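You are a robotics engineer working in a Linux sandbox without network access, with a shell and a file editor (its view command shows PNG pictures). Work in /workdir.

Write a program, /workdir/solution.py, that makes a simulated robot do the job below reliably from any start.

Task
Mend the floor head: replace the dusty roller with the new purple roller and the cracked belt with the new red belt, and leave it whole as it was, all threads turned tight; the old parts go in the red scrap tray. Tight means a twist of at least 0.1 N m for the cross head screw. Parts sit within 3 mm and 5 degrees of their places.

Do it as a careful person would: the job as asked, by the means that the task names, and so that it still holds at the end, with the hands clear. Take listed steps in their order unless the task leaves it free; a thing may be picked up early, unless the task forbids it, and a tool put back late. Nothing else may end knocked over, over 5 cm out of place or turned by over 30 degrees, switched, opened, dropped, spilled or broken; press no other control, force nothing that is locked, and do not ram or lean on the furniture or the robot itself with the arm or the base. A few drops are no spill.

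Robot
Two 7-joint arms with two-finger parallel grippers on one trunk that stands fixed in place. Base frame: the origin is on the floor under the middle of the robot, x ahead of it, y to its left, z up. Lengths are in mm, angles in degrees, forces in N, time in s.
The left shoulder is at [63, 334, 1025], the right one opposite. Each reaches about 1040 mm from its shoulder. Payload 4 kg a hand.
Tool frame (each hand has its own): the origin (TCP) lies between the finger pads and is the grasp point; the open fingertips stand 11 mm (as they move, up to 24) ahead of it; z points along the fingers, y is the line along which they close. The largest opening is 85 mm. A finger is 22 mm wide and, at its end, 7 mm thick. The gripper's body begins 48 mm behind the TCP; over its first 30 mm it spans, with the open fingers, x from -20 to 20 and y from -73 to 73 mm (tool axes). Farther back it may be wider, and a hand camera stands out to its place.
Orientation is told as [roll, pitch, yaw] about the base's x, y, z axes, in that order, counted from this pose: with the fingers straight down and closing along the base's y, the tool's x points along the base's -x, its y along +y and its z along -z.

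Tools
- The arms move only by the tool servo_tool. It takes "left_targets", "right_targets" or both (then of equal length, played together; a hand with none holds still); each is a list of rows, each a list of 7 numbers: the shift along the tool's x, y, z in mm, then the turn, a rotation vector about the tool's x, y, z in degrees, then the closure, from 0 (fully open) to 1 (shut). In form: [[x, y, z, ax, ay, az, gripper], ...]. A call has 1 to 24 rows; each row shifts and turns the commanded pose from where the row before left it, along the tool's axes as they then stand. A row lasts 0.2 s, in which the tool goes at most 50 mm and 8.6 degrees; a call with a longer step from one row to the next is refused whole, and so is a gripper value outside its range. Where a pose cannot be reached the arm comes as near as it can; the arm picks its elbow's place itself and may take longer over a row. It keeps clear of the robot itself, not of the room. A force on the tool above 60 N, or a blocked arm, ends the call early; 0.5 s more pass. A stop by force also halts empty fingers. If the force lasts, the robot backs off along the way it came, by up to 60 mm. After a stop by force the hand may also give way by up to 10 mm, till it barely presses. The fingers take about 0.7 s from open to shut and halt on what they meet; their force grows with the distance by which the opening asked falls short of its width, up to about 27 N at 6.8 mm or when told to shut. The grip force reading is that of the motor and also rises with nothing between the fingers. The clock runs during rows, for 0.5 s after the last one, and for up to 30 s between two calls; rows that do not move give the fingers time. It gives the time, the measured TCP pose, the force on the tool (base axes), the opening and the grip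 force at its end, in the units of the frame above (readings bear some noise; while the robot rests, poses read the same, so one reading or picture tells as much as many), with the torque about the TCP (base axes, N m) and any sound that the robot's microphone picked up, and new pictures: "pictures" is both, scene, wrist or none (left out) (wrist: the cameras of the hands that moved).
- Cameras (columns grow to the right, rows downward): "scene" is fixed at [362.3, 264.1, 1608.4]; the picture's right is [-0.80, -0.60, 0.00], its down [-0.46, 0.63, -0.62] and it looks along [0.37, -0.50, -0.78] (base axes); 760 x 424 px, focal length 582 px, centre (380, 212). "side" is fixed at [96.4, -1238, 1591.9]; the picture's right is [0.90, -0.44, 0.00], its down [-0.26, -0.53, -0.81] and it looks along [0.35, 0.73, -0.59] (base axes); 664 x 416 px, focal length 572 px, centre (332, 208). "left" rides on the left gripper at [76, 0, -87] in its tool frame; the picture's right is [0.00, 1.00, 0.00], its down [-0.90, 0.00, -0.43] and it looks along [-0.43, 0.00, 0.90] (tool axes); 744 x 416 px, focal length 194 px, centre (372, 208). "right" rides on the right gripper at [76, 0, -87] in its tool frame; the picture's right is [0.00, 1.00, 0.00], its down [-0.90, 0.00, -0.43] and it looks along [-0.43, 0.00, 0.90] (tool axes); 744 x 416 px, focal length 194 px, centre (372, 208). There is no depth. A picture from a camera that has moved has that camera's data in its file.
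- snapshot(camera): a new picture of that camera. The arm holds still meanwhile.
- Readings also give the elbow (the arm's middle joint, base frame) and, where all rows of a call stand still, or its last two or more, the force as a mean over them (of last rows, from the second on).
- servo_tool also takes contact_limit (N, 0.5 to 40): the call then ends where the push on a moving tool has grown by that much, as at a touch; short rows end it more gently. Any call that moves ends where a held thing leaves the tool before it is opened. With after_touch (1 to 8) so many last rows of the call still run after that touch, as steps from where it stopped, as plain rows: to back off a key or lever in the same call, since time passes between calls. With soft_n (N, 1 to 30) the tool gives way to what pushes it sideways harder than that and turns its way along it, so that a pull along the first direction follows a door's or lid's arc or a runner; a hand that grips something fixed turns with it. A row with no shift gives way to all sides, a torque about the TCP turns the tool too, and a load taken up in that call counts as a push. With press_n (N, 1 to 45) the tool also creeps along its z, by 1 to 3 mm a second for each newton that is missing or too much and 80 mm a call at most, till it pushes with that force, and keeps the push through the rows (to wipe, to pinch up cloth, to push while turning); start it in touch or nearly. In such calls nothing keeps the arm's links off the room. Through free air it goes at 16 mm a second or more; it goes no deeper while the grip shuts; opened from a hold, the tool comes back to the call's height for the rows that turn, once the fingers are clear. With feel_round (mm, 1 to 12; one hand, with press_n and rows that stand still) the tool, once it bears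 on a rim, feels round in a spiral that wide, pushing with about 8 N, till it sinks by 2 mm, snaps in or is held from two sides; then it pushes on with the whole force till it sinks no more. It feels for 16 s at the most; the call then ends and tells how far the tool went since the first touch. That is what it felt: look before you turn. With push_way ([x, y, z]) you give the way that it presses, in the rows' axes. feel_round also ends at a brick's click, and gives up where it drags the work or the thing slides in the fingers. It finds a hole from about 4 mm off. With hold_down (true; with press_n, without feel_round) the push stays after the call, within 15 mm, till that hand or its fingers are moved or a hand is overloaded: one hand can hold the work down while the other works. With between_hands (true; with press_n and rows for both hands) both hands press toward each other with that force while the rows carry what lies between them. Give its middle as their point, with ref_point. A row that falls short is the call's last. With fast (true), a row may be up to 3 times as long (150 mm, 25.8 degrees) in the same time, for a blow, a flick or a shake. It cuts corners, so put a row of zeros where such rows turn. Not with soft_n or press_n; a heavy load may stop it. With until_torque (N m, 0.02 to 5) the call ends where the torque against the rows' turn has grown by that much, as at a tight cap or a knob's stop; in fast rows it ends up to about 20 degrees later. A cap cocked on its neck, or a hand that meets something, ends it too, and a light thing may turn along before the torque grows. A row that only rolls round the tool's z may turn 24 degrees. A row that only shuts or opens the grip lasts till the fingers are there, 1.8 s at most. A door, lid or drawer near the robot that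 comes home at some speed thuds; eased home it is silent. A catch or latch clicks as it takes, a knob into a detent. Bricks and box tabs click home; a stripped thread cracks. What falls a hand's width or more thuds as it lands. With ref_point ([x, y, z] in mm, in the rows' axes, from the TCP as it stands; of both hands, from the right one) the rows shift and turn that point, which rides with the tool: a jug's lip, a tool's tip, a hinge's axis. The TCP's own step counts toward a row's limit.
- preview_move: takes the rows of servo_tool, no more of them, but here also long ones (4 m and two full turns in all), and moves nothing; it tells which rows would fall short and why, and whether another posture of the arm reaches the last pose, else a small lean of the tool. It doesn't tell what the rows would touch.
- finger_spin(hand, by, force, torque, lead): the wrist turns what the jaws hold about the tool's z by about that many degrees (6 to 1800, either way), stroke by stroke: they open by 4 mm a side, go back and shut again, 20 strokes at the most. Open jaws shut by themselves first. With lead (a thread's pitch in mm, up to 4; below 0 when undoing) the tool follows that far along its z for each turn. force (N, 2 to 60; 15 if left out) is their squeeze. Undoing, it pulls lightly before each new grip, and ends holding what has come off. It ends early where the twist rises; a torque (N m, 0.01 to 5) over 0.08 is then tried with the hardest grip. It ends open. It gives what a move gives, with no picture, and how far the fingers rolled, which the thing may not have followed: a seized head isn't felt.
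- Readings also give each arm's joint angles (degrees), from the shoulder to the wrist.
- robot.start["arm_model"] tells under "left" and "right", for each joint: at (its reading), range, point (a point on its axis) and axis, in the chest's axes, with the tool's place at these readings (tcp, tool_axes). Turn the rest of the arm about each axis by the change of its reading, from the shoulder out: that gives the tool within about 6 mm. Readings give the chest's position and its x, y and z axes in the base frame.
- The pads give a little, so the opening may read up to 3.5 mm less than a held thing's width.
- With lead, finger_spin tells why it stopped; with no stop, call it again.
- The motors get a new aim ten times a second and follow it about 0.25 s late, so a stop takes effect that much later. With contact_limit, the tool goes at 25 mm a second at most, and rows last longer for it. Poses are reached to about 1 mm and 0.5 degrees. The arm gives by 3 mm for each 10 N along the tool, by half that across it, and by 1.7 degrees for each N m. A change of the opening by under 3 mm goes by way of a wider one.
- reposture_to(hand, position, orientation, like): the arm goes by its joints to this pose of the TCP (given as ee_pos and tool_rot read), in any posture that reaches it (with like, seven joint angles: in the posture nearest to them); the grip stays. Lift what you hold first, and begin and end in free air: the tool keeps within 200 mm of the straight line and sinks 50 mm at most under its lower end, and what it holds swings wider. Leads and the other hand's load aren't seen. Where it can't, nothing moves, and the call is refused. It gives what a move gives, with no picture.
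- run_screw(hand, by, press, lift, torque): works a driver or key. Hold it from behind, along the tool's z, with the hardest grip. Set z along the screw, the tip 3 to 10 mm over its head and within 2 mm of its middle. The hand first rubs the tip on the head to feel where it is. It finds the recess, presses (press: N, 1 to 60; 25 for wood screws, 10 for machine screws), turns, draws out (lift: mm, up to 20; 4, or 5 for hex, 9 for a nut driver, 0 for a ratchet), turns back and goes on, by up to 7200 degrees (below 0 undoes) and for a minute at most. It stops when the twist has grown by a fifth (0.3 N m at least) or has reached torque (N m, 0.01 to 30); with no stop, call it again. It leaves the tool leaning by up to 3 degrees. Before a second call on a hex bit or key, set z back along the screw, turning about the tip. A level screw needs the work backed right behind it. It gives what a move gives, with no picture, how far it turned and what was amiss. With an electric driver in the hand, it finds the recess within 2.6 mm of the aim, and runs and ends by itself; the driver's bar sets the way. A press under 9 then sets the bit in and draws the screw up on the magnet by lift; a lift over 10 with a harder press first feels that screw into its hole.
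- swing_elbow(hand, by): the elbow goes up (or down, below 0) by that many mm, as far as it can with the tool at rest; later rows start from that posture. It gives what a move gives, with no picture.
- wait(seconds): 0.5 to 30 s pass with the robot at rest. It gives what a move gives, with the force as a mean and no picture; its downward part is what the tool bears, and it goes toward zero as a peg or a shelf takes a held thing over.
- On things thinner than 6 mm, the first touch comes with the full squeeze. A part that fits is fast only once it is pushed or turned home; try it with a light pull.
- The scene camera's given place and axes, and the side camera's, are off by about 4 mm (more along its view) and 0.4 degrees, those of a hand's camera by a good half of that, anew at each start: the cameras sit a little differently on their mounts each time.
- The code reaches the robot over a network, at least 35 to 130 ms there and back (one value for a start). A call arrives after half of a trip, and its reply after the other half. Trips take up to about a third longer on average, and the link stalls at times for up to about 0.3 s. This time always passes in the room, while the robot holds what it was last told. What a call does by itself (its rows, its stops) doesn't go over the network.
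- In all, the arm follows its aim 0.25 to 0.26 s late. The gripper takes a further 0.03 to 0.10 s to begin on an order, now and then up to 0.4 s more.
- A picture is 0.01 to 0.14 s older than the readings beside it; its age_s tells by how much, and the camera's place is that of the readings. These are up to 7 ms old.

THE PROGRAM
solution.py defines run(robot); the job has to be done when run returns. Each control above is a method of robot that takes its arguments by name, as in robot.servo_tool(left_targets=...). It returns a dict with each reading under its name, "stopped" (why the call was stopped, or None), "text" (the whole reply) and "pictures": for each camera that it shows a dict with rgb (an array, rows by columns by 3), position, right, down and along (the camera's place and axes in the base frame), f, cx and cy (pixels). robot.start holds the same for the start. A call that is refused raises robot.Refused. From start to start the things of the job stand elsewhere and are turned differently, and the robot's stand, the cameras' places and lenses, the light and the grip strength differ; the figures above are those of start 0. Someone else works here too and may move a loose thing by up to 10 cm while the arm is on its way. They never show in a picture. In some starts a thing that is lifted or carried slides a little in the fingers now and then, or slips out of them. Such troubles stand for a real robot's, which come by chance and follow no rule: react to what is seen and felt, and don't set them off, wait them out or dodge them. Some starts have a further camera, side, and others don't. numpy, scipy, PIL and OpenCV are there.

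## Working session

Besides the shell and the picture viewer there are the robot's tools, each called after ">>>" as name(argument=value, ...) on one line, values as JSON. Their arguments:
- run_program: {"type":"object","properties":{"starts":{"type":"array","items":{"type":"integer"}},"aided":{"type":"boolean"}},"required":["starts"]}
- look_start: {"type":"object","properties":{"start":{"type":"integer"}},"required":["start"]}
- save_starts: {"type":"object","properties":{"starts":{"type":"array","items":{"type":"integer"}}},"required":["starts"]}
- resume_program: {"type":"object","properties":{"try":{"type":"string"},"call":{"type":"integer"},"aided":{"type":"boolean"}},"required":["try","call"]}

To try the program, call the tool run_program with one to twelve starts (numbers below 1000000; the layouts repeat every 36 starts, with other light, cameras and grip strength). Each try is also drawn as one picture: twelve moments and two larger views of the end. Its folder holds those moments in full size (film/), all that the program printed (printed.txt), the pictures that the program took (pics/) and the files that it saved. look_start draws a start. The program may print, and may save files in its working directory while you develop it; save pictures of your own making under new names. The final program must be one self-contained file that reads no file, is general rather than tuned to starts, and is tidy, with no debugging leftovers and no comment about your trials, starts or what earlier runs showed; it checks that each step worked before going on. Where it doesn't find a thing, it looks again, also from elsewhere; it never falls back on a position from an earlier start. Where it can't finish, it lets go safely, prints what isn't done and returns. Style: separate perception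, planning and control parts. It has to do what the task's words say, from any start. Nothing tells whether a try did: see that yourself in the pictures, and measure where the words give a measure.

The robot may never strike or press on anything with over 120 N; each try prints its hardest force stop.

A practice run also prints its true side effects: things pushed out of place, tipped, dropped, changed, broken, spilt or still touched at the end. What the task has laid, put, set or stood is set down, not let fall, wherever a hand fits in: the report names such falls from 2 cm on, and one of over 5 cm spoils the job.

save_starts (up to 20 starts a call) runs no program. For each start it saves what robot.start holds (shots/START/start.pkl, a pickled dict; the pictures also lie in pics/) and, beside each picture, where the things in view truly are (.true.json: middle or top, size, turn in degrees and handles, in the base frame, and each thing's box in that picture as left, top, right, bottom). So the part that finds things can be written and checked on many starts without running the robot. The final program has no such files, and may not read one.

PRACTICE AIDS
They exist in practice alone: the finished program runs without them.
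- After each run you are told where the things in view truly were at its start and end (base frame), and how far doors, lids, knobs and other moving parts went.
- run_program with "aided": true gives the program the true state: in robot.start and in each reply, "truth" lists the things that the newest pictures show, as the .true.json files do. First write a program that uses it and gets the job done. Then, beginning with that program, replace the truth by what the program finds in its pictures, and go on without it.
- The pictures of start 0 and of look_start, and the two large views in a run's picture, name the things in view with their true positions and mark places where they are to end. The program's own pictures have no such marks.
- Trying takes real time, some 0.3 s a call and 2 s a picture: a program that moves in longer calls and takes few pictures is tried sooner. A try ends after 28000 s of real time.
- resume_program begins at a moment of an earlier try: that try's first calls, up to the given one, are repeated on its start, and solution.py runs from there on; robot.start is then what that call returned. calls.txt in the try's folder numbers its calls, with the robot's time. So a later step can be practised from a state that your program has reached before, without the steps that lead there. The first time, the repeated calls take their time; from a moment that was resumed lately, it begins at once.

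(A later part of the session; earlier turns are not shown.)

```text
truly, at the end (base frame, mm): purple roller middle [647.0, -254.0, 760.0], turned -90.0 degrees; red belt middle [675.0, -149.0, 760.0], turned -89.0 degrees; yellow belt cover middle [685.0, -146.0, 767.0], turned -90.0 degrees; grey sole plate middle [685.0, -263.0, 786.0], turned -90.0 degrees; cross head screw middle [693.0, -188.0, 781.0], turned 172.0 degrees; dusty roller middle [658.0, -584.0, 742.0], turned -180.0 degrees; cracked belt middle [657.0, -542.0, 737.0], turned -90.0 degrees; scrap top [658.0, -570.0, 724.0], turned -90.0 degrees; blue mailer right front ear middle [477.0, 461.0, 721.0], turned to -0.0 degrees (shut 90.0, open 0.0); blue mailer right wall top middle [560.0, 415.0, 721.0], turned to 0.0 degrees (shut 90.0, open 0.0); blue mailer right inner wall middle [560.0, 381.0, 721.0], turned to 0.0 degrees (shut 90.0, open 0.0); blue mailer right outer wall middle [560.0, 450.0, 721.0], turned to -0.0 degrees (shut 90.0, open 0.0); electric cross screwdriver middle [826.0, -458.0, 879.0], turned -90.0 degrees; red scrap tray middle [658.0, -570.0, 732.0], turned -90.0 degrees; yellow bristle strip middle [610.0, -725.0, 785.0], turned -90.0 degrees; blue mailer front wall middle [475.0, 580.0, 721.0], turned to 0.0 degrees (shut 90.0, open 0.0)
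truly, parts that move: way bar (green end pushed in: it drives in; red: o slides from -5 (shut) to 5 (open) mm: -5 at the start, -5 to 5 on the way, 5 at the end; electric cross screwdriver shaft turns from 0 (shut) to 360 (open) degrees: 0 at the start, 0 to 12223.6 on the way, 5299.2 at the end; blue mailer right front ear turns from 90 (shut) to 0 (open) degrees: -0 at the start, -0 to -0 on the way, -0 at the end; blue mailer right wall top turns from 90 (shut) to 0 (open) degrees: 0 at the start, 0 to 0 on the way, 0 at the end; blue mailer right inner wall turns from 90 (shut) to 0 (open) degrees: 0 at the start, 0 to 0 on the way, 0 at the end; blue mailer right outer wall turns from 90 (shut) to 0 (open) degrees: -0 at the start, -0 to -0 on the way, -0 at the end; blue mailer front wall turns from 90 (shut) to 0 (open) degrees: 0 at the start, 0 to 0 on the way, 0 at the end; blue mailer right back ear turns from 90 (shut) to 0 (open) degrees: 0 at the start, 0 to 0 on the way, 0 at the end
ok 0

start 88: the program ran to its end; ended at 945 s after 471 calls; force stops 0; side effects: none; picture: runs/067_start88/film.png
truly, at the start (base frame, mm): purple roller middle [552.0, -248.0, 743.0], turned -90.0 degrees; red belt middle [827.0, -327.0, 724.0], turned 52.0 degrees; yellow belt cover middle [685.0, -146.0, 767.0], turned -90.0 degrees; grey sole plate middle [685.0, -263.0, 786.0], turned -90.0 degrees; dusty roller middle [647.0, -253.0, 760.0], turned -90.0 degrees; scrap top [658.0, -570.0, 724.0], turned -90.0 degrees; address label middle [713.0, 250.0, 795.0], turned -90.0 degrees; electric cross screwdriver middle [829.0, -460.0, 879.0], turned -90.0 degrees; red scrap tray middle [658.0, -570.0, 732.0], turned -90.0 degrees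; yellow bristle strip middle [610.0, -725.0, 785.0], turned -90.0 degrees
truly, at the end (base frame, mm): purple roller middle [647.0, -253.0, 760.0], turned -90.0 degrees; red belt middle [677.0, -148.0, 760.0], turned -90.0 degrees; yellow belt cover middle [685.0, -146.0, 767.0], turned -90.0 degrees; grey sole plate middle [685.0, -263.0, 786.0], turned -90.0 degrees; cross head screw middle [693.0, -188.0, 781.0], turned 96.0 degrees; dusty roller middle [657.0, -590.0, 742.0], turned -179.0 degrees; cracked belt middle [660.0, -543.0, 737.0], turned -89.0 degrees; scrap top [658.0, -569.0, 724.0], turned -90.0 degrees; blue mailer right front ear middle [476.0, 461.0, 721.0], turned to -0.0 degrees (shut 90.0, open 0.0); blue mailer right wall top middle [560.0, 415.0, 721.0], turned to 0.0 degrees (shut 90.0, open 0.0); blue mailer right inner wall middle [560.0, 381.0, 721.0], turned to 0.0 degrees (shut 90.0, open 0.0); blue mailer right outer wall middle [560.0, 450.0, 721.0], turned to -0.0 degrees (shut 90.0, open 0.0); electric cross screwdriver middle [829.0, -460.0, 879.0], turned -90.0 degrees; red scrap tray middle [658.0, -569.0, 732.0], turned -90.0 degrees; yellow bristle strip middle [610.0, -725.0, 785.0], turned -90.0 degrees; blue mailer front wall middle [475.0, 580.0, 721.0], turned to 0.0 degrees (shut 90.0, open 0.0)
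truly, parts that move: blue mailer right front ear turns from 90 (shut) to 0 (open) degrees: -0 at the start, -0 to -0 on the way, -0 at the end; blue mailer right wall top turns from 90 (shut) to 0 (open) degrees: 0 at the start, 0 to 0 on the way, 0 at the end; blue mailer right inner wall turns from 90 (shut) to 0 (open) degrees: 0 at the start, 0 to 0 on the way, 0 at the end; blue mailer right outer wall turns from 90 (shut) to 0 (open) degrees: -0 at the start, -0 to -0 on the way, -0 at the end; blue mailer front wall turns from 90 (shut) to 0 (open) degrees: 0 at the start, 0 to 0 on the way, 0 at the end; blue mailer right back ear turns from 90 (shut) to 0 (open) degrees: 0 at the start, 0 to 0 on the way, 0 at the end; blue mailer back wall turns from 90 (shut) to 0 (open) degrees: -0 at the start, -0 to -0 on the way, -0 at the end; way bar (green end pushed in: it drives in; red: o slides from -5 (shut) to 5 (open) mm: -5 at the start, -5 to 5 on the way, 5 at the end
ok 0

start 89: the program ran to its end; ended at 252 s after 126 calls; force stops 0; side effects: fh driver power is still touched; picture: runs/067_start89/film.png
truly, at the start (base frame, mm): purple roller middle [552.0, -248.0, 743.0], turned -90.0 degrees; red belt middle [593.0, -390.0, 724.0], turned -122.0 degrees; yellow belt cover middle [685.0, -146.0, 767.0], turned -90.0 degrees; grey sole plate middle [685.0, -263.0, 786.0], turned -90.0 degrees; cross head screw middle [693.0, -188.0, 781.0], turned -90.0 degrees; cross head screw middle [741.0, -205.0, 781.0], turned -90.0 degrees; dusty roller middle [647.0, -253.0, 760.0], turned -90.0 degrees; scrap top [658.0, -570.0, 724.0], turned -90.0 degrees; yellow bristle strip middle [610.0, -725.0, 785.0], turned -90.0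 degrees; red scrap tray middle [658.0, -570.0, 732.0], turned -90.0 degrees; green bristle strip middle [660.0, -725.0, 785.0], turned -90.0 degrees; electric cross screwdriver middle [829.0, -460.0, 879.0], turned -90.0 degrees; green bristle strip middle [710.0, -725.0, 785.0], turned -90.0 degrees; way bar (green end pushed in: it drives in; red: o middle [834.0, -460.0, 828.0], slid to -5.0 (shut -5.0, open 5.0); yellow bristle strip middle [760.0, -725.0, 785.0], turned -90.0 degrees; electric cross screwdriver shaft middle [828.0, -460.0, 775.0], turned to 0.0 degrees (shut 0.0, open 360.0)
truly, at the end (base frame, mm): purple roller middle [552.0, -248.0, 743.0], turned -90.0 degrees; red belt middle [593.0, -390.0, 724.0], turned -122.0 degrees; yellow belt cover middle [685.0, -146.0, 767.0], turned -90.0 degrees; grey sole plate middle [685.0, -263.0, 786.0], turned -90.0 degrees; cross head screw middle [693.0, -189.0, 786.0], turned -58.0 degrees; cross head screw middle [693.0, -354.0, 786.0], turned 138.0 degrees; cross head screw middle [741.0, -205.0, 786.0], turned -102.0 degrees; cross head screw middle [740.0, -340.0, 786.0], turned -172.0 degrees; dusty roller middle [647.0, -253.0, 760.0], turned -90.0 degrees; scrap top [658.0, -570.0, 724.0], turned -90.0 degrees; electric cross screwdriver middle [622.0, -145.0, 950.0], turned -90.0 degrees; way bar (green end pushed in: it drives in; red: o middle [634.0, -145.0, 901.0], slid to -5.0 (shut -5.0, open 5.0); electric cross screwdriver shaft middle [635.0, -146.0, 847.0], turned to 11373.1 degrees (shut 0.0, open 360.0); leaflet middle [906.0, -179.0, 868.0], turned -92.0 degrees; blue mailer right wall top middle [560.0, 415.0, 721.0], turned to 0.0 degrees (shut 90.0, open 0.0); blue mailer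 right inner wall middle [560.0, 381.0, 721.0], turned to 0.0 degrees (shut 90.0, open 0.0)
truly, parts that move: way bar (green end pushed in: it drives in; red: o slides from -5 (shut) to 5 (open) mm: -5 at the start, -5 to -5 on the way, -5 at the end; electric cross screwdriver shaft turns from 0 (shut) to 360 (open) degrees: 0 at the start, 0 to 11373.1 on the way, 11373.1 at the end; blue mailer right front ear turns from 90 (shut) to 0 (open) degrees: -0 at the start, -0 to -0 on the way, -0 at the end; blue mailer right wall top turns from 90 (shut) to 0 (open) degrees: 0 at the start, 0 to 0 on the way, 0 at the end; blue mailer right inner wall turns from 90 (shut) to 0 (open) degrees: 0 at the start, 0 to 0 on the way, 0 at the end; blue mailer right outer wall turns from 90 (shut) to 0 (open) degrees: -0 at the start, -0 to -0 on the way, -0 at the end; blue mailer front wall turns from 90 (shut) to 0 (open) degrees: 0 at the start, 0 to 0 on the way, 0 at the end
FAILED ["3:screwdriver's bit is not to be", "3:screwdriver's bit is not to be"]

start 90: the program ran to its end; ended at 880 s after 452 calls; force stops 0; side effects: none; picture: runs/067_start90/film.png
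truly, at the start (base frame, mm): purple roller middle [552.0, -248.0, 743.0], turned -90.0 degrees; red belt middle [509.0, -340.0, 724.0], turned -124.0 degrees; yellow belt cover middle [685.0, -146.0, 767.0], turned -90.0 degrees; grey sole plate middle [685.0, -263.0, 786.0], turned -90.0 degrees; cross head screw middle [693.0, -188.0, 781.0], turned -90.0 degrees; cross head screw middle [693.0, -354.0, 781.0], turned -90.0 degrees; cross head screw middle [741.0, -205.0, 781.0], turned -90.0 degrees; cross head screw middle [741.0, -340.0, 781.0], turned -90.0 degrees; dusty roller middle [647.0, -253.0, 760.0], turned -90.0 degrees; scrap top [658.0, -570.0, 724.0], turned -90.0 degrees; electric cross screwdriver middle [829.0, -460.0, 879.0], turned -90.0 degrees; red scrap tray middle [658.0, -570.0, 732.0], turned -90.0 degrees; way bar (green end pushed in: it drives in; red: o middle [834.0, -460.0, 828.0], slid to -5.0 (shut -5.0, open 5.0); electric cross screwdriver shaft middle [828.0, -460.0, 775.0], turned to 0.0 degrees (shut 0.0, open 360.0); yellow bristle strip middle [610.0, -725.0, 785.0], turned -90.0 degrees; green bristle strip middle [660.0, -725.0, 785.0], turned -90.0 degrees
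truly, at the end (base frame, mm): purple roller middle [647.0, -254.0, 760.0], turned -90.0 degrees; red belt middle [675.0, -149.0, 760.0], turned -89.0 degrees; yellow belt cover middle [685.0, -146.0, 767.0], turned -90.0 degrees; grey sole plate middle [685.0, -263.0, 786.0], turned -90.0 degrees; cross head screw middle [693.0, -188.0, 781.0], turned 10.0 degrees; cross head screw middle [693.0, -354.0, 781.0], turned 103.0 degrees; cross head screw middle [741.0, -205.0, 781.0], turned -160.0 degrees; cross head screw middle [741.0, -340.0, 781.0], turned -30.0 degrees; dusty roller middle [656.0, -591.0, 742.0], turned 180.0 degrees; cracked belt middle [656.0, -543.0, 737.0], turned -90.0 degrees; scrap top [658.0, -569.0, 724.0], turned -90.0 degrees; blue mailer right front ear middle [477.0, 461.0, 721.0], turned to -0.0 degrees (shut 90.0, open 0.0); blue mailer right inner wall middle [560.0, 381.0, 721.0], turned to 0.0 degrees (shut 90.0, open 0.0); blue mailer right wall top middle [560.0, 415.0, 721.0], turned to 0.0 degrees (shut 90.0, open 0.0); blue mailer right outer wall middle [560.0, 450.0, 721.0], turned to -0.0 degrees (shut 90.0, open 0.0); electric cross screwdriver middle [829.0, -463.0, 879.0], turned -89.0 degrees
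truly, parts that move: way bar (green end pushed in: it drives in; red: o slides from -5 (shut) to 5 (open) mm: -5 at the start, -5 to 5 on the way, 5 at the end; electric cross screwdriver shaft turns from 0 (shut) to 360 (open) degrees: 0 at the start, 0 to 11402.6 on the way, 4334.1 at the end; blue mailer right front ear turns from 90 (shut) to 0 (open) degrees: -0 at the start, -0 to -0 on the way, -0 at the end; blue mailer right wall top turns from 90 (shut) to 0 (open) degrees: 0 at the start, 0 to 0 on the way, 0 at the end; blue mailer right inner wall turns from 90 (shut) to 0 (open) degrees: 0 at the start, 0 to 0 on the way, 0 at the end; blue mailer right outer wall turns from 90 (shut) to 0 (open) degrees: -0 at the start, -0 to -0 on the way, -0 at the end; blue mailer front wall turns from 90 (shut) to 0 (open) degrees: 0 at the start, 0 to 0 on the way, 0 at the end
ok 0

start 91: the program ran to its end; ended at 438 s after 180 calls; force stops 1, the hardest at 60 N; side effects: none; picture: runs/067_start91/film.png
truly, at the start (base frame, mm): purple roller middle [552.0, -248.0, 743.0], turned -90.0 degrees; red belt middle [842.0, -357.0, 724.0], turned 41.0 degrees; yellow belt cover middle [685.0, -146.0, 767.0], turned -90.0 degrees; grey sole plate middle [685.0, -263.0, 786.0], turned -90.0 degrees; dusty roller middle [647.0, -253.0, 760.0], turned -90.0 degrees; scrap top [658.0, -570.0, 724.0], turned -90.0 degrees; address label middle [713.0, 250.0, 795.0], turned -90.0 degrees; red scrap tray middle [658.0, -570.0, 732.0], turned -90.0 degrees; electric cross screwdriver middle [829.0, -460.0, 879.0], turned -90.0 degrees; yellow bristle strip middle [610.0, -725.0, 785.0], turned -90.0 degrees
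truly, at the end (base frame, mm): purple roller middle [552.0, -248.0, 743.0], turned -90.0 degrees; red belt middle [866.0, -289.0, 724.0], turned 66.0 degrees; yellow belt cover middle [685.0, -146.0, 767.0], turned -90.0 degrees; grey sole plate middle [685.0, -263.0, 786.0], turned -90.0 degrees; cross head screw middle [693.0, -188.0, 781.0], turned -90.0 degrees; cross head screw middle [693.0, -354.0, 781.0], turned -90.0 degrees; cross head screw middle [741.0, -205.0, 781.0], turned -90.0 degrees; cross head screw middle [741.0, -340.0, 781.0], turned -90.0 degrees; dusty roller middle [647.0, -253.0, 760.0], turned -90.0 degrees; scrap top [658.0, -570.0, 724.0], turned -90.0 degrees; electric cross screwdriver shaft middle [828.0, -460.0, 775.0], turned to 0.0 degrees (shut 0.0, open 360.0); way bar (green end pushed in: it drives in; red: o middle [834.0, -460.0, 828.0], slid to -5.0 (shut -5.0, open 5.0); electric cross screwdriver middle [829.0, -460.0, 879.0], turned -90.0 degrees; leaflet middle [941.0, -154.0, 868.0], turned -90.0 degrees; red scrap tray middle [658.0, -570.0, 732.0], turned -90.0 degrees; blue mailer right front ear middle [476.0, 461.0, 721.0], turned to -0.0 degrees (shut 90.0, open 0.0)
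truly, parts that move: blue mailer right front ear turns from 90 (shut) to 0 (open) degrees: -0 at the start, -0 to -0 on the way, -0 at the end; blue mailer right wall top turns from 90 (shut) to 0 (open) degrees: 0 at the start, 0 to 0 on the way, 0 at the end; blue mailer right inner wall turns from 90 (shut) to 0 (open) degrees: 0 at the start, 0 to 0 on the way, 0 at the end; blue mailer right outer wall turns from 90 (shut) to 0 (open) degrees: -0 at the start, -0 to -0 on the way, -0 at the end; blue mailer front wall turns from 90 (shut) to 0 (open) degrees: 0 at the start, 0 to 0 on the way, 0 at the end; blue mailer right back ear turns from 90 (shut) to 0 (open) degrees: 0 at the start, 0 to 0 on the way, 0 at the end; way bar (green end pushed in: it drives in; red: o slides from -5 (shut) to 5 (open) mm: -5 at the start, -5 to -5 on the way, -5 at the end; electric cross screwdriver shaft turns from 0 (shut) to 360 (open) degrees: 0 at the start, 0 to 0 on the way, 0 at the end
FAILED ['1:thing is in the way of the new', '1:thing is in the way of the new']

start 97: the program ran to its end; ended at 724 s after 349 calls; force stops 0; side effects: none; picture: runs/067_start97/film.png
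truly, at the start (base frame, mm): purple roller middle [552.0, -248.0, 743.0], turned -90.0 degrees; red belt middle [593.0, -332.0, 724.0], turned 73.0 degrees; yellow belt cover middle [685.0, -146.0, 767.0], turned -90.0 degrees; grey sole plate middle [685.0, -263.0, 786.0], turned -90.0 degrees; cross head screw middle [693.0, -188.0, 781.0], turned -90.0 degrees; cross head screw middle [693.0, -354.0, 781.0], turned -90.0 degrees; cross head screw middle [741.0, -205.0, 781.0], turned -90.0 degrees; dusty roller middle [647.0, -253.0, 760.0], turned -90.0 degrees; scrap top [658.0, -570.0, 724.0], turned -90.0 degrees; red scrap tray middle [658.0, -570.0, 732.0], turned -90.0 degrees; yellow bristle strip middle [610.0, -725.0, 785.0], turned -90.0 degrees; electric cross screwdriver middle [829.0, -460.0, 879.0], turned -90.0 degrees; green bristle strip middle [660.0, -725.0, 785.0], turned -90.0 degrees; way bar (green end pushed in: it drives in; red: o middle [834.0, -460.0, 828.0], slid to -5.0 (shut -5.0, open 5.0); green bristle strip middle [710.0, -725.0, 785.0], turned -90.0 degrees; electric cross screwdriver shaft middle [828.0, -460.0, 775.0], turned to 0.0 degrees (shut 0.0, open 360.0)
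truly, at the end (base frame, mm): purple roller middle [647.0, -253.0, 760.0], turned -90.0 degrees; red belt middle [593.0, -332.0, 724.0], turned 73.0 degrees; yellow belt cover middle [647.0, -42.0, 747.0], turned -90.0 degrees; grey sole plate middle [751.0, -281.0, 792.0], turned -90.0 degrees; cross head screw middle [758.0, -206.0, 787.0], turned 10.0 degrees; cross head screw middle [758.0, -372.0, 787.0], turned -18.0 degrees; cross head screw middle [806.0, -223.0, 788.0], turned 162.0 degrees; cross head screw middle [806.0, -358.0, 788.0], turned -8.0 degrees; dusty roller middle [659.0, -591.0, 742.0], turned -180.0 degrees; cracked belt middle [656.0, -545.0, 737.0], turned -91.0 degrees; scrap top [658.0, -570.0, 724.0], turned -90.0 degrees; red scrap tray middle [658.0, -570.0, 732.0], turned -90.0 degrees; electric cross screwdriver shaft middle [828.0, -460.0, 775.0], turned to 11708.4 degrees (shut 0.0, open 360.0); way bar (green end pushed in: it drives in; red: o middle [834.0, -460.0, 828.0], slid to -5.0 (shut -5.0, open 5.0); electric cross screwdriver middle [829.0, -460.0, 879.0], turned -89.0 degrees; blue mailer right front ear middle [476.0, 461.0, 721.0], turned to -0.0 degrees (shut 90.0, open 0.0)
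truly, parts that move: way bar (green end pushed in: it drives in; red: o slides from -5 (shut) to 5 (open) mm: -5 at the start, -5 to -5 on the way, -5 at the end; electric cross screwdriver shaft turns from 0 (shut) to 360 (open) degrees: 0 at the start, 0 to 11708.4 on the way, 11708.4 at the end; blue mailer right front ear turns from 90 (shut) to 0 (open) degrees: -0 at the start, -0 to -0 on the way, -0 at the end; blue mailer right wall top turns from 90 (shut) to 0 (open) degrees: 0 at the start, 0 to 0 on the way, 0 at the end; blue mailer right inner wall turns from 90 (shut) to 0 (open) degrees: 0 at the start, 0 to 0 on the way, 0 at the end; blue mailer right outer wall turns from 90 (shut) to 0 (open) degrees: -0 at the start, -0 to -0 on the way, -0 at the end; blue mailer front wall turns from 90 (shut) to 0 (open) degrees: 0 at the start, 0 to 0 on the way, 0 at the end
FAILED ['8:thing is in the way of the new', '8:thing is in the way of the new']
```

```bash
cd /workdir; grep -H "SETBACK\|TRAY MOVED" runs/067_*/log.txt | cut -c1-200; for s in 74 89; do echo == $s; tail -30 runs/067_start$s/log.txt | cut -c1-220; done
```

```text
runs/067_start56/log.txt:SETBACK the dusty roller slipped out of the fingers
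runs/067_start56/log.txt:SETBACK the fingers missed the dusty roller
runs/067_start56/log.txt:SETBACK the fingers missed the dusty roller
runs/067_start56/log.txt:SETBACK the fingers missed the dusty roller
runs/067_start56/log.txt:SETBACK the fingers missed the dusty roller
runs/067_start56/log.txt:SETBACK the fingers missed the dusty roller
runs/067_start56/log.txt:SETBACK the fingers missed the dusty roller
runs/067_start74/log.txt:SETBACK the right arm was stopped (stopped in row 11 (right hand): the arm was blocked; the commanded pose is now the measured one)
runs/067_start74/log.txt:SETBACK the screwdriver's bit is not to be seen
runs/067_start74/log.txt:SETBACK the screwdriver's bit is not to be seen
runs/067_start74/log.txt:SETBACK the screwdriver's bit is not to be seen
runs/067_start74/log.txt:SETBACK the screwdriver's bit is not to be seen
runs/067_start74/log.txt:SETBACK the screwdriver's bit is not to be seen
runs/067_start74/log.txt:SETBACK the screwdriver's bit is not to be seen
runs/067_start80/log.txt:SETBACK the sole plate caught on something
runs/067_start80/log.txt:SETBACK the right arm fell short of a pose
runs/067_start89/log.txt:SETBACK the right arm was stopped (stopped in row 11 (right hand): the arm was blocked; the commanded pose is now the measured one)
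runs/067_start89/log.txt:SETBACK the screwdriver's bit is not to be seen
runs/067_start89/log.txt:SETBACK the screwdriver's bit is not to be seen
runs/067_start89/log.txt:SETBACK the screwdriver's bit is not to be seen
runs/067_start89/log.txt:SETBACK the screwdriver's bit is not to be seen
runs/067_start89/log.txt:SETBACK the screwdriver's bit is not to be seen
runs/067_start89/log.txt:SETBACK the screwdriver's bit is not to be seen
runs/067_start91/log.txt:SETBACK the new belt slipped out of the fingers
runs/067_start91/log.txt:SETBACK the right arm was stopped (stopped in row 2 (right hand): the held thing left the tool; the commanded pose is now the measured one)
runs/067_start91/log.txt:SETBACK something is in the way of the new belt
runs/067_start91/log.txt:SETBACK something is in the way of the new belt
runs/067_start91/log.txt:SETBACK something is in the way of the new belt
runs/067_start91/log.txt:SETBACK something is in the way of the new belt
runs/067_start91/log.txt:SETBACK something is in the way of the new belt
runs/067_start97/log.txt:SETBACK something is in the way of the new belt
runs/067_start97/log.txt:SETBACK something is in the way of the new belt
runs/067_start97/log.txt:SETBACK something is in the way of the new belt
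runs/067_start97/log.txt:SETBACK something is in the way of the new belt
runs/067_start97/log.txt:SETBACK something is in the way of the new belt
runs/067_start97/log.txt:SETBACK something is in the way of the new belt
runs/067_start97/log.txt:SETBACK something is in the way of the new belt
== 74
103 r 0 s 825.5,-453.7,887.6   -4.4,-46.2,-6.9 F 0.8,-0.4,3.5 M 0.24,-0.11,-0.03 w 42.1  J -23,52,-29,81,-88,-21,-75
104 l 3  428.8,400,1050.7   -0.3,-0.2,90 F 0.8,0.1,-0.3 M 0.01,-0.03,-0.01 w 85.1  J 5,9,20,95,-3,75,104
105 r 21  620.5,-146.2,936.1   0.4,-56.4,-0.2 F -0.4,-0.1,-3.9 M -0.04,0.03,-0.04 w 42.1  J 0,38,-43,121,-56,-55,-135
106 VIEW 22 right
SETBACK the screwdriver's bit is not to be seen
107 r 0 s 620.6,-146.1,936.1   0.4,-56.4,-0.2 F -0.8,0.3,-2.2 M 0.02,0,0.02 w 42.1  J 0,38,-43,121,-56,-55,-135
108 l 3  428.9,400,1050.7   -0.3,-0.2,90 F -0.9,-0.1,-0.1 M -0.03,0.01,0.03 w 85.1  J 5,9,20,95,-3,75,104
109 r 3  620.6,-146.1,936.1   0.4,-56.4,-0.2 F 0.1,0.4,-3.7 M -0.01,0.02,-0.03 w 42.1  J 0,38,-43,121,-56,-55,-135
110 VIEW 23 right
SETBACK the screwdriver's bit is not to be seen
111 r 0 s 620.6,-146.1,936.1   0.4,-56.4,-0.2 F -0.2,0.2,-3.1 M -0.01,-0.01,0.03 w 42.1  J 0,38,-43,121,-56,-55,-135
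112 l 3  428.9,400,1050.7   -0.3,-0.2,90 F 0,0,0.3 M -0.05,0.01,-0.02 w 85.1  J 5,9,20,95,-3,75,104
113 r 3  620.6,-146.1,936.1   0.4,-56.4,-0.2 F 0,0.4,-3.7 M 0.03,0.05,-0.02 w 42.1  J 0,38,-43,121,-56,-55,-135
114 VIEW 24 right
SETBACK the screwdriver's bit is not to be seen
115 r 0 s 620.6,-146.1,936.1   0.4,-56.4,-0.2 F -0.4,-1,-2.8 M -0.01,0.03,0.01 w 42.1  J 0,38,-43,121,-56,-55,-135
116 l 3  428.9,400,1050.7   -0.3,-0.2,90 F -0.2,0.6,0 M -0.02,-0.03,0 w 85.1  J 5,9,20,95,-3,75,104
117 r 3  620.6,-146.1,936.1   0.4,-56.4,-0.2 F 0,0.3,-2.4 M -0.02,0.02,0 w 42.1  J 0,38,-43,121,-56,-55,-135
118 VIEW 25 right
SETBACK the screwdriver's bit is not to be seen
119 r 0 s 620.6,-146.1,936.1   0.4,-56.4,-0.2 F 0,0.9,-4.1 M 0.01,0.03,-0.03 w 42.1  J 0,38,-43,121,-56,-55,-135
120 l 3  428.9,400,1050.7   -0.3,-0.2,90 F 0.4,0,0.1 M 0.02,0,0.02 w 85.1  J 5,9,20,95,-3,75,104
121 r 3  620.6,-146.1,936.1   0.4,-56.4,-0.2 F -0.3,-0.7,-3.8 M -0.01,0.05,-0.03 w 42.1  J 0,38,-43,121,-56,-55,-135
122 VIEW 26 right
SETBACK the screwdriver's bit is not to be seen
123 r 0 s 620.6,-146.1,936.1   0.4,-56.4,-0.2 F -0.8,0.4,-3.1 M -0.02,-0.01,0.02 w 42.1  J 0,38,-43,121,-56,-55,-135
124 l 3  428.9,400,1050.7   -0.3,-0.2,90 F -0.1,0.2,0.6 M 0,0.02,0.02 w 85.1  J 5,9,20,95,-3,75,104
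125 r 3  620.6,-146.1,936.1   0.4,-56.4,-0.2 F 0.6,0.3,-3.3 M 0.02,0.01,0.01 w 42.1  J 0,38,-43,121,-56,-55,-135
126 VIEW 27 right
SETBACK the screwdriver's bit is not to be seen
== 89
103 r 0 s 826.1,-453.5,885.1   -4.5,-46.4,-7.6 F 1.8,-2.2,2 M 0.22,-0.13,-0.02 w 42.3  J -26,54,-35,81,-84,-26,-76
104 l 3  428.4,399.4,1050.3   0.2,-0.2,90.2 F -0.3,-0.1,0.2 M 0.03,0.02,0.02 w 85.4  J 4,9,18,95,-3,75,104
105 r 21  617.3,-145.2,937.5   -0.5,-55.5,0.5 F -1.3,-0.8,-2.8 M -0.02,0.05,-0.03 w 42.3  J -2,40,-49,121,-58,-58,-130
106 VIEW 22 right
SETBACK the screwdriver's bit is not to be seen
107 r 0 s 617.4,-145.2,937.6   -0.5,-55.5,0.5 F 0.7,0.3,-3.2 M -0.06,0.02,-0.01 w 42.3  J -2,40,-49,121,-58,-58,-130
108 l 3  428.4,399.4,1050.2   0.2,-0.2,90.2 F -0.1,0.1,-0.1 M 0,0,-0.01 w 85.4  J 4,9,18,95,-2,75,104
109 r 3  617.4,-145.2,937.6   -0.4,-55.5,0.5 F 0.2,0.3,-3.4 M 0.02,0,0.04 w 42.3  J -2,40,-49,121,-58,-58,-130
110 VIEW 23 right
SETBACK the screwdriver's bit is not to be seen
111 r 0 s 617.4,-145.2,937.6   -0.5,-55.5,0.5 F -0.3,0.9,-2.5 M 0,0.04,0.01 w 42.3  J -2,40,-49,121,-58,-58,-130
112 l 3  428.4,399.4,1050.2   0.2,-0.2,90.2 F 0.5,0.3,-0.9 M 0.01,-0.03,-0.01 w 85.4  J 4,9,18,95,-2,75,104
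113 r 3  617.4,-145.2,937.6   -0.5,-55.5,0.5 F 0.6,1.3,-2.4 M 0.01,0.04,-0.02 w 42.3  J -2,40,-49,121,-58,-58,-130
114 VIEW 24 right
SETBACK the screwdriver's bit is not to be seen
115 r 0 s 617.4,-145.2,937.6   -0.5,-55.5,0.5 F 0.5,-0.3,-2.9 M -0.03,0,0 w 42.3  J -2,40,-49,121,-58,-58,-130
116 l 3  428.4,399.4,1050.2   0.2,-0.2,90.2 F 0.6,-0.1,0.5 M 0,0.02,0 w 85.4  J 4,9,18,95,-2,75,104
117 r 3  617.4,-145.2,937.6   -0.5,-55.5,0.5 F -1.3,-1,-2.5 M 0.02,0.05,0.02 w 42.3  J -2,40,-49,121,-58,-58,-130
118 VIEW 25 right
SETBACK the screwdriver's bit is not to be seen
119 r 0 s 617.4,-145.2,937.6   -0.5,-55.5,0.5 F 0.4,-0.2,-3.5 M 0.02,0.04,-0.02 w 42.3  J -2,40,-49,121,-58,-58,-130
120 l 3  428.4,399.4,1050.2   0.2,-0.2,90.2 F -0.9,0.2,0.8 M 0,0.03,0 w 85.4  J 4,9,18,95,-2,75,104
121 r 3  617.4,-145.2,937.6   -0.4,-55.5,0.5 F -0.9,0.5,-3.6 M 0.03,0.02,-0.02 w 42.3  J -2,40,-49,121,-58,-58,-130
122 VIEW 26 right
SETBACK the screwdriver's bit is not to be seen
123 r 0 s 617.4,-145.2,937.6   -0.5,-55.5,0.5 F 0,1.8,-2.7 M 0.04,-0.01,0 w 42.3  J -2,40,-49,121,-58,-58,-130
124 l 3  428.4,399.5,1050.2   0.2,-0.2,90.2 F -0.7,1.1,0.2 M 0.03,0,0 w 85.4  J 4,9,18,95,-2,75,104
125 r 3  617.4,-145.2,937.6   -0.5,-55.5,0.5 F -0.4,0.5,-2.1 M 0,0,0 w 42.3  J -2,40,-49,121,-58,-58,-130
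126 VIEW 27 right
SETBACK the screwdriver's bit is not to be seen
```

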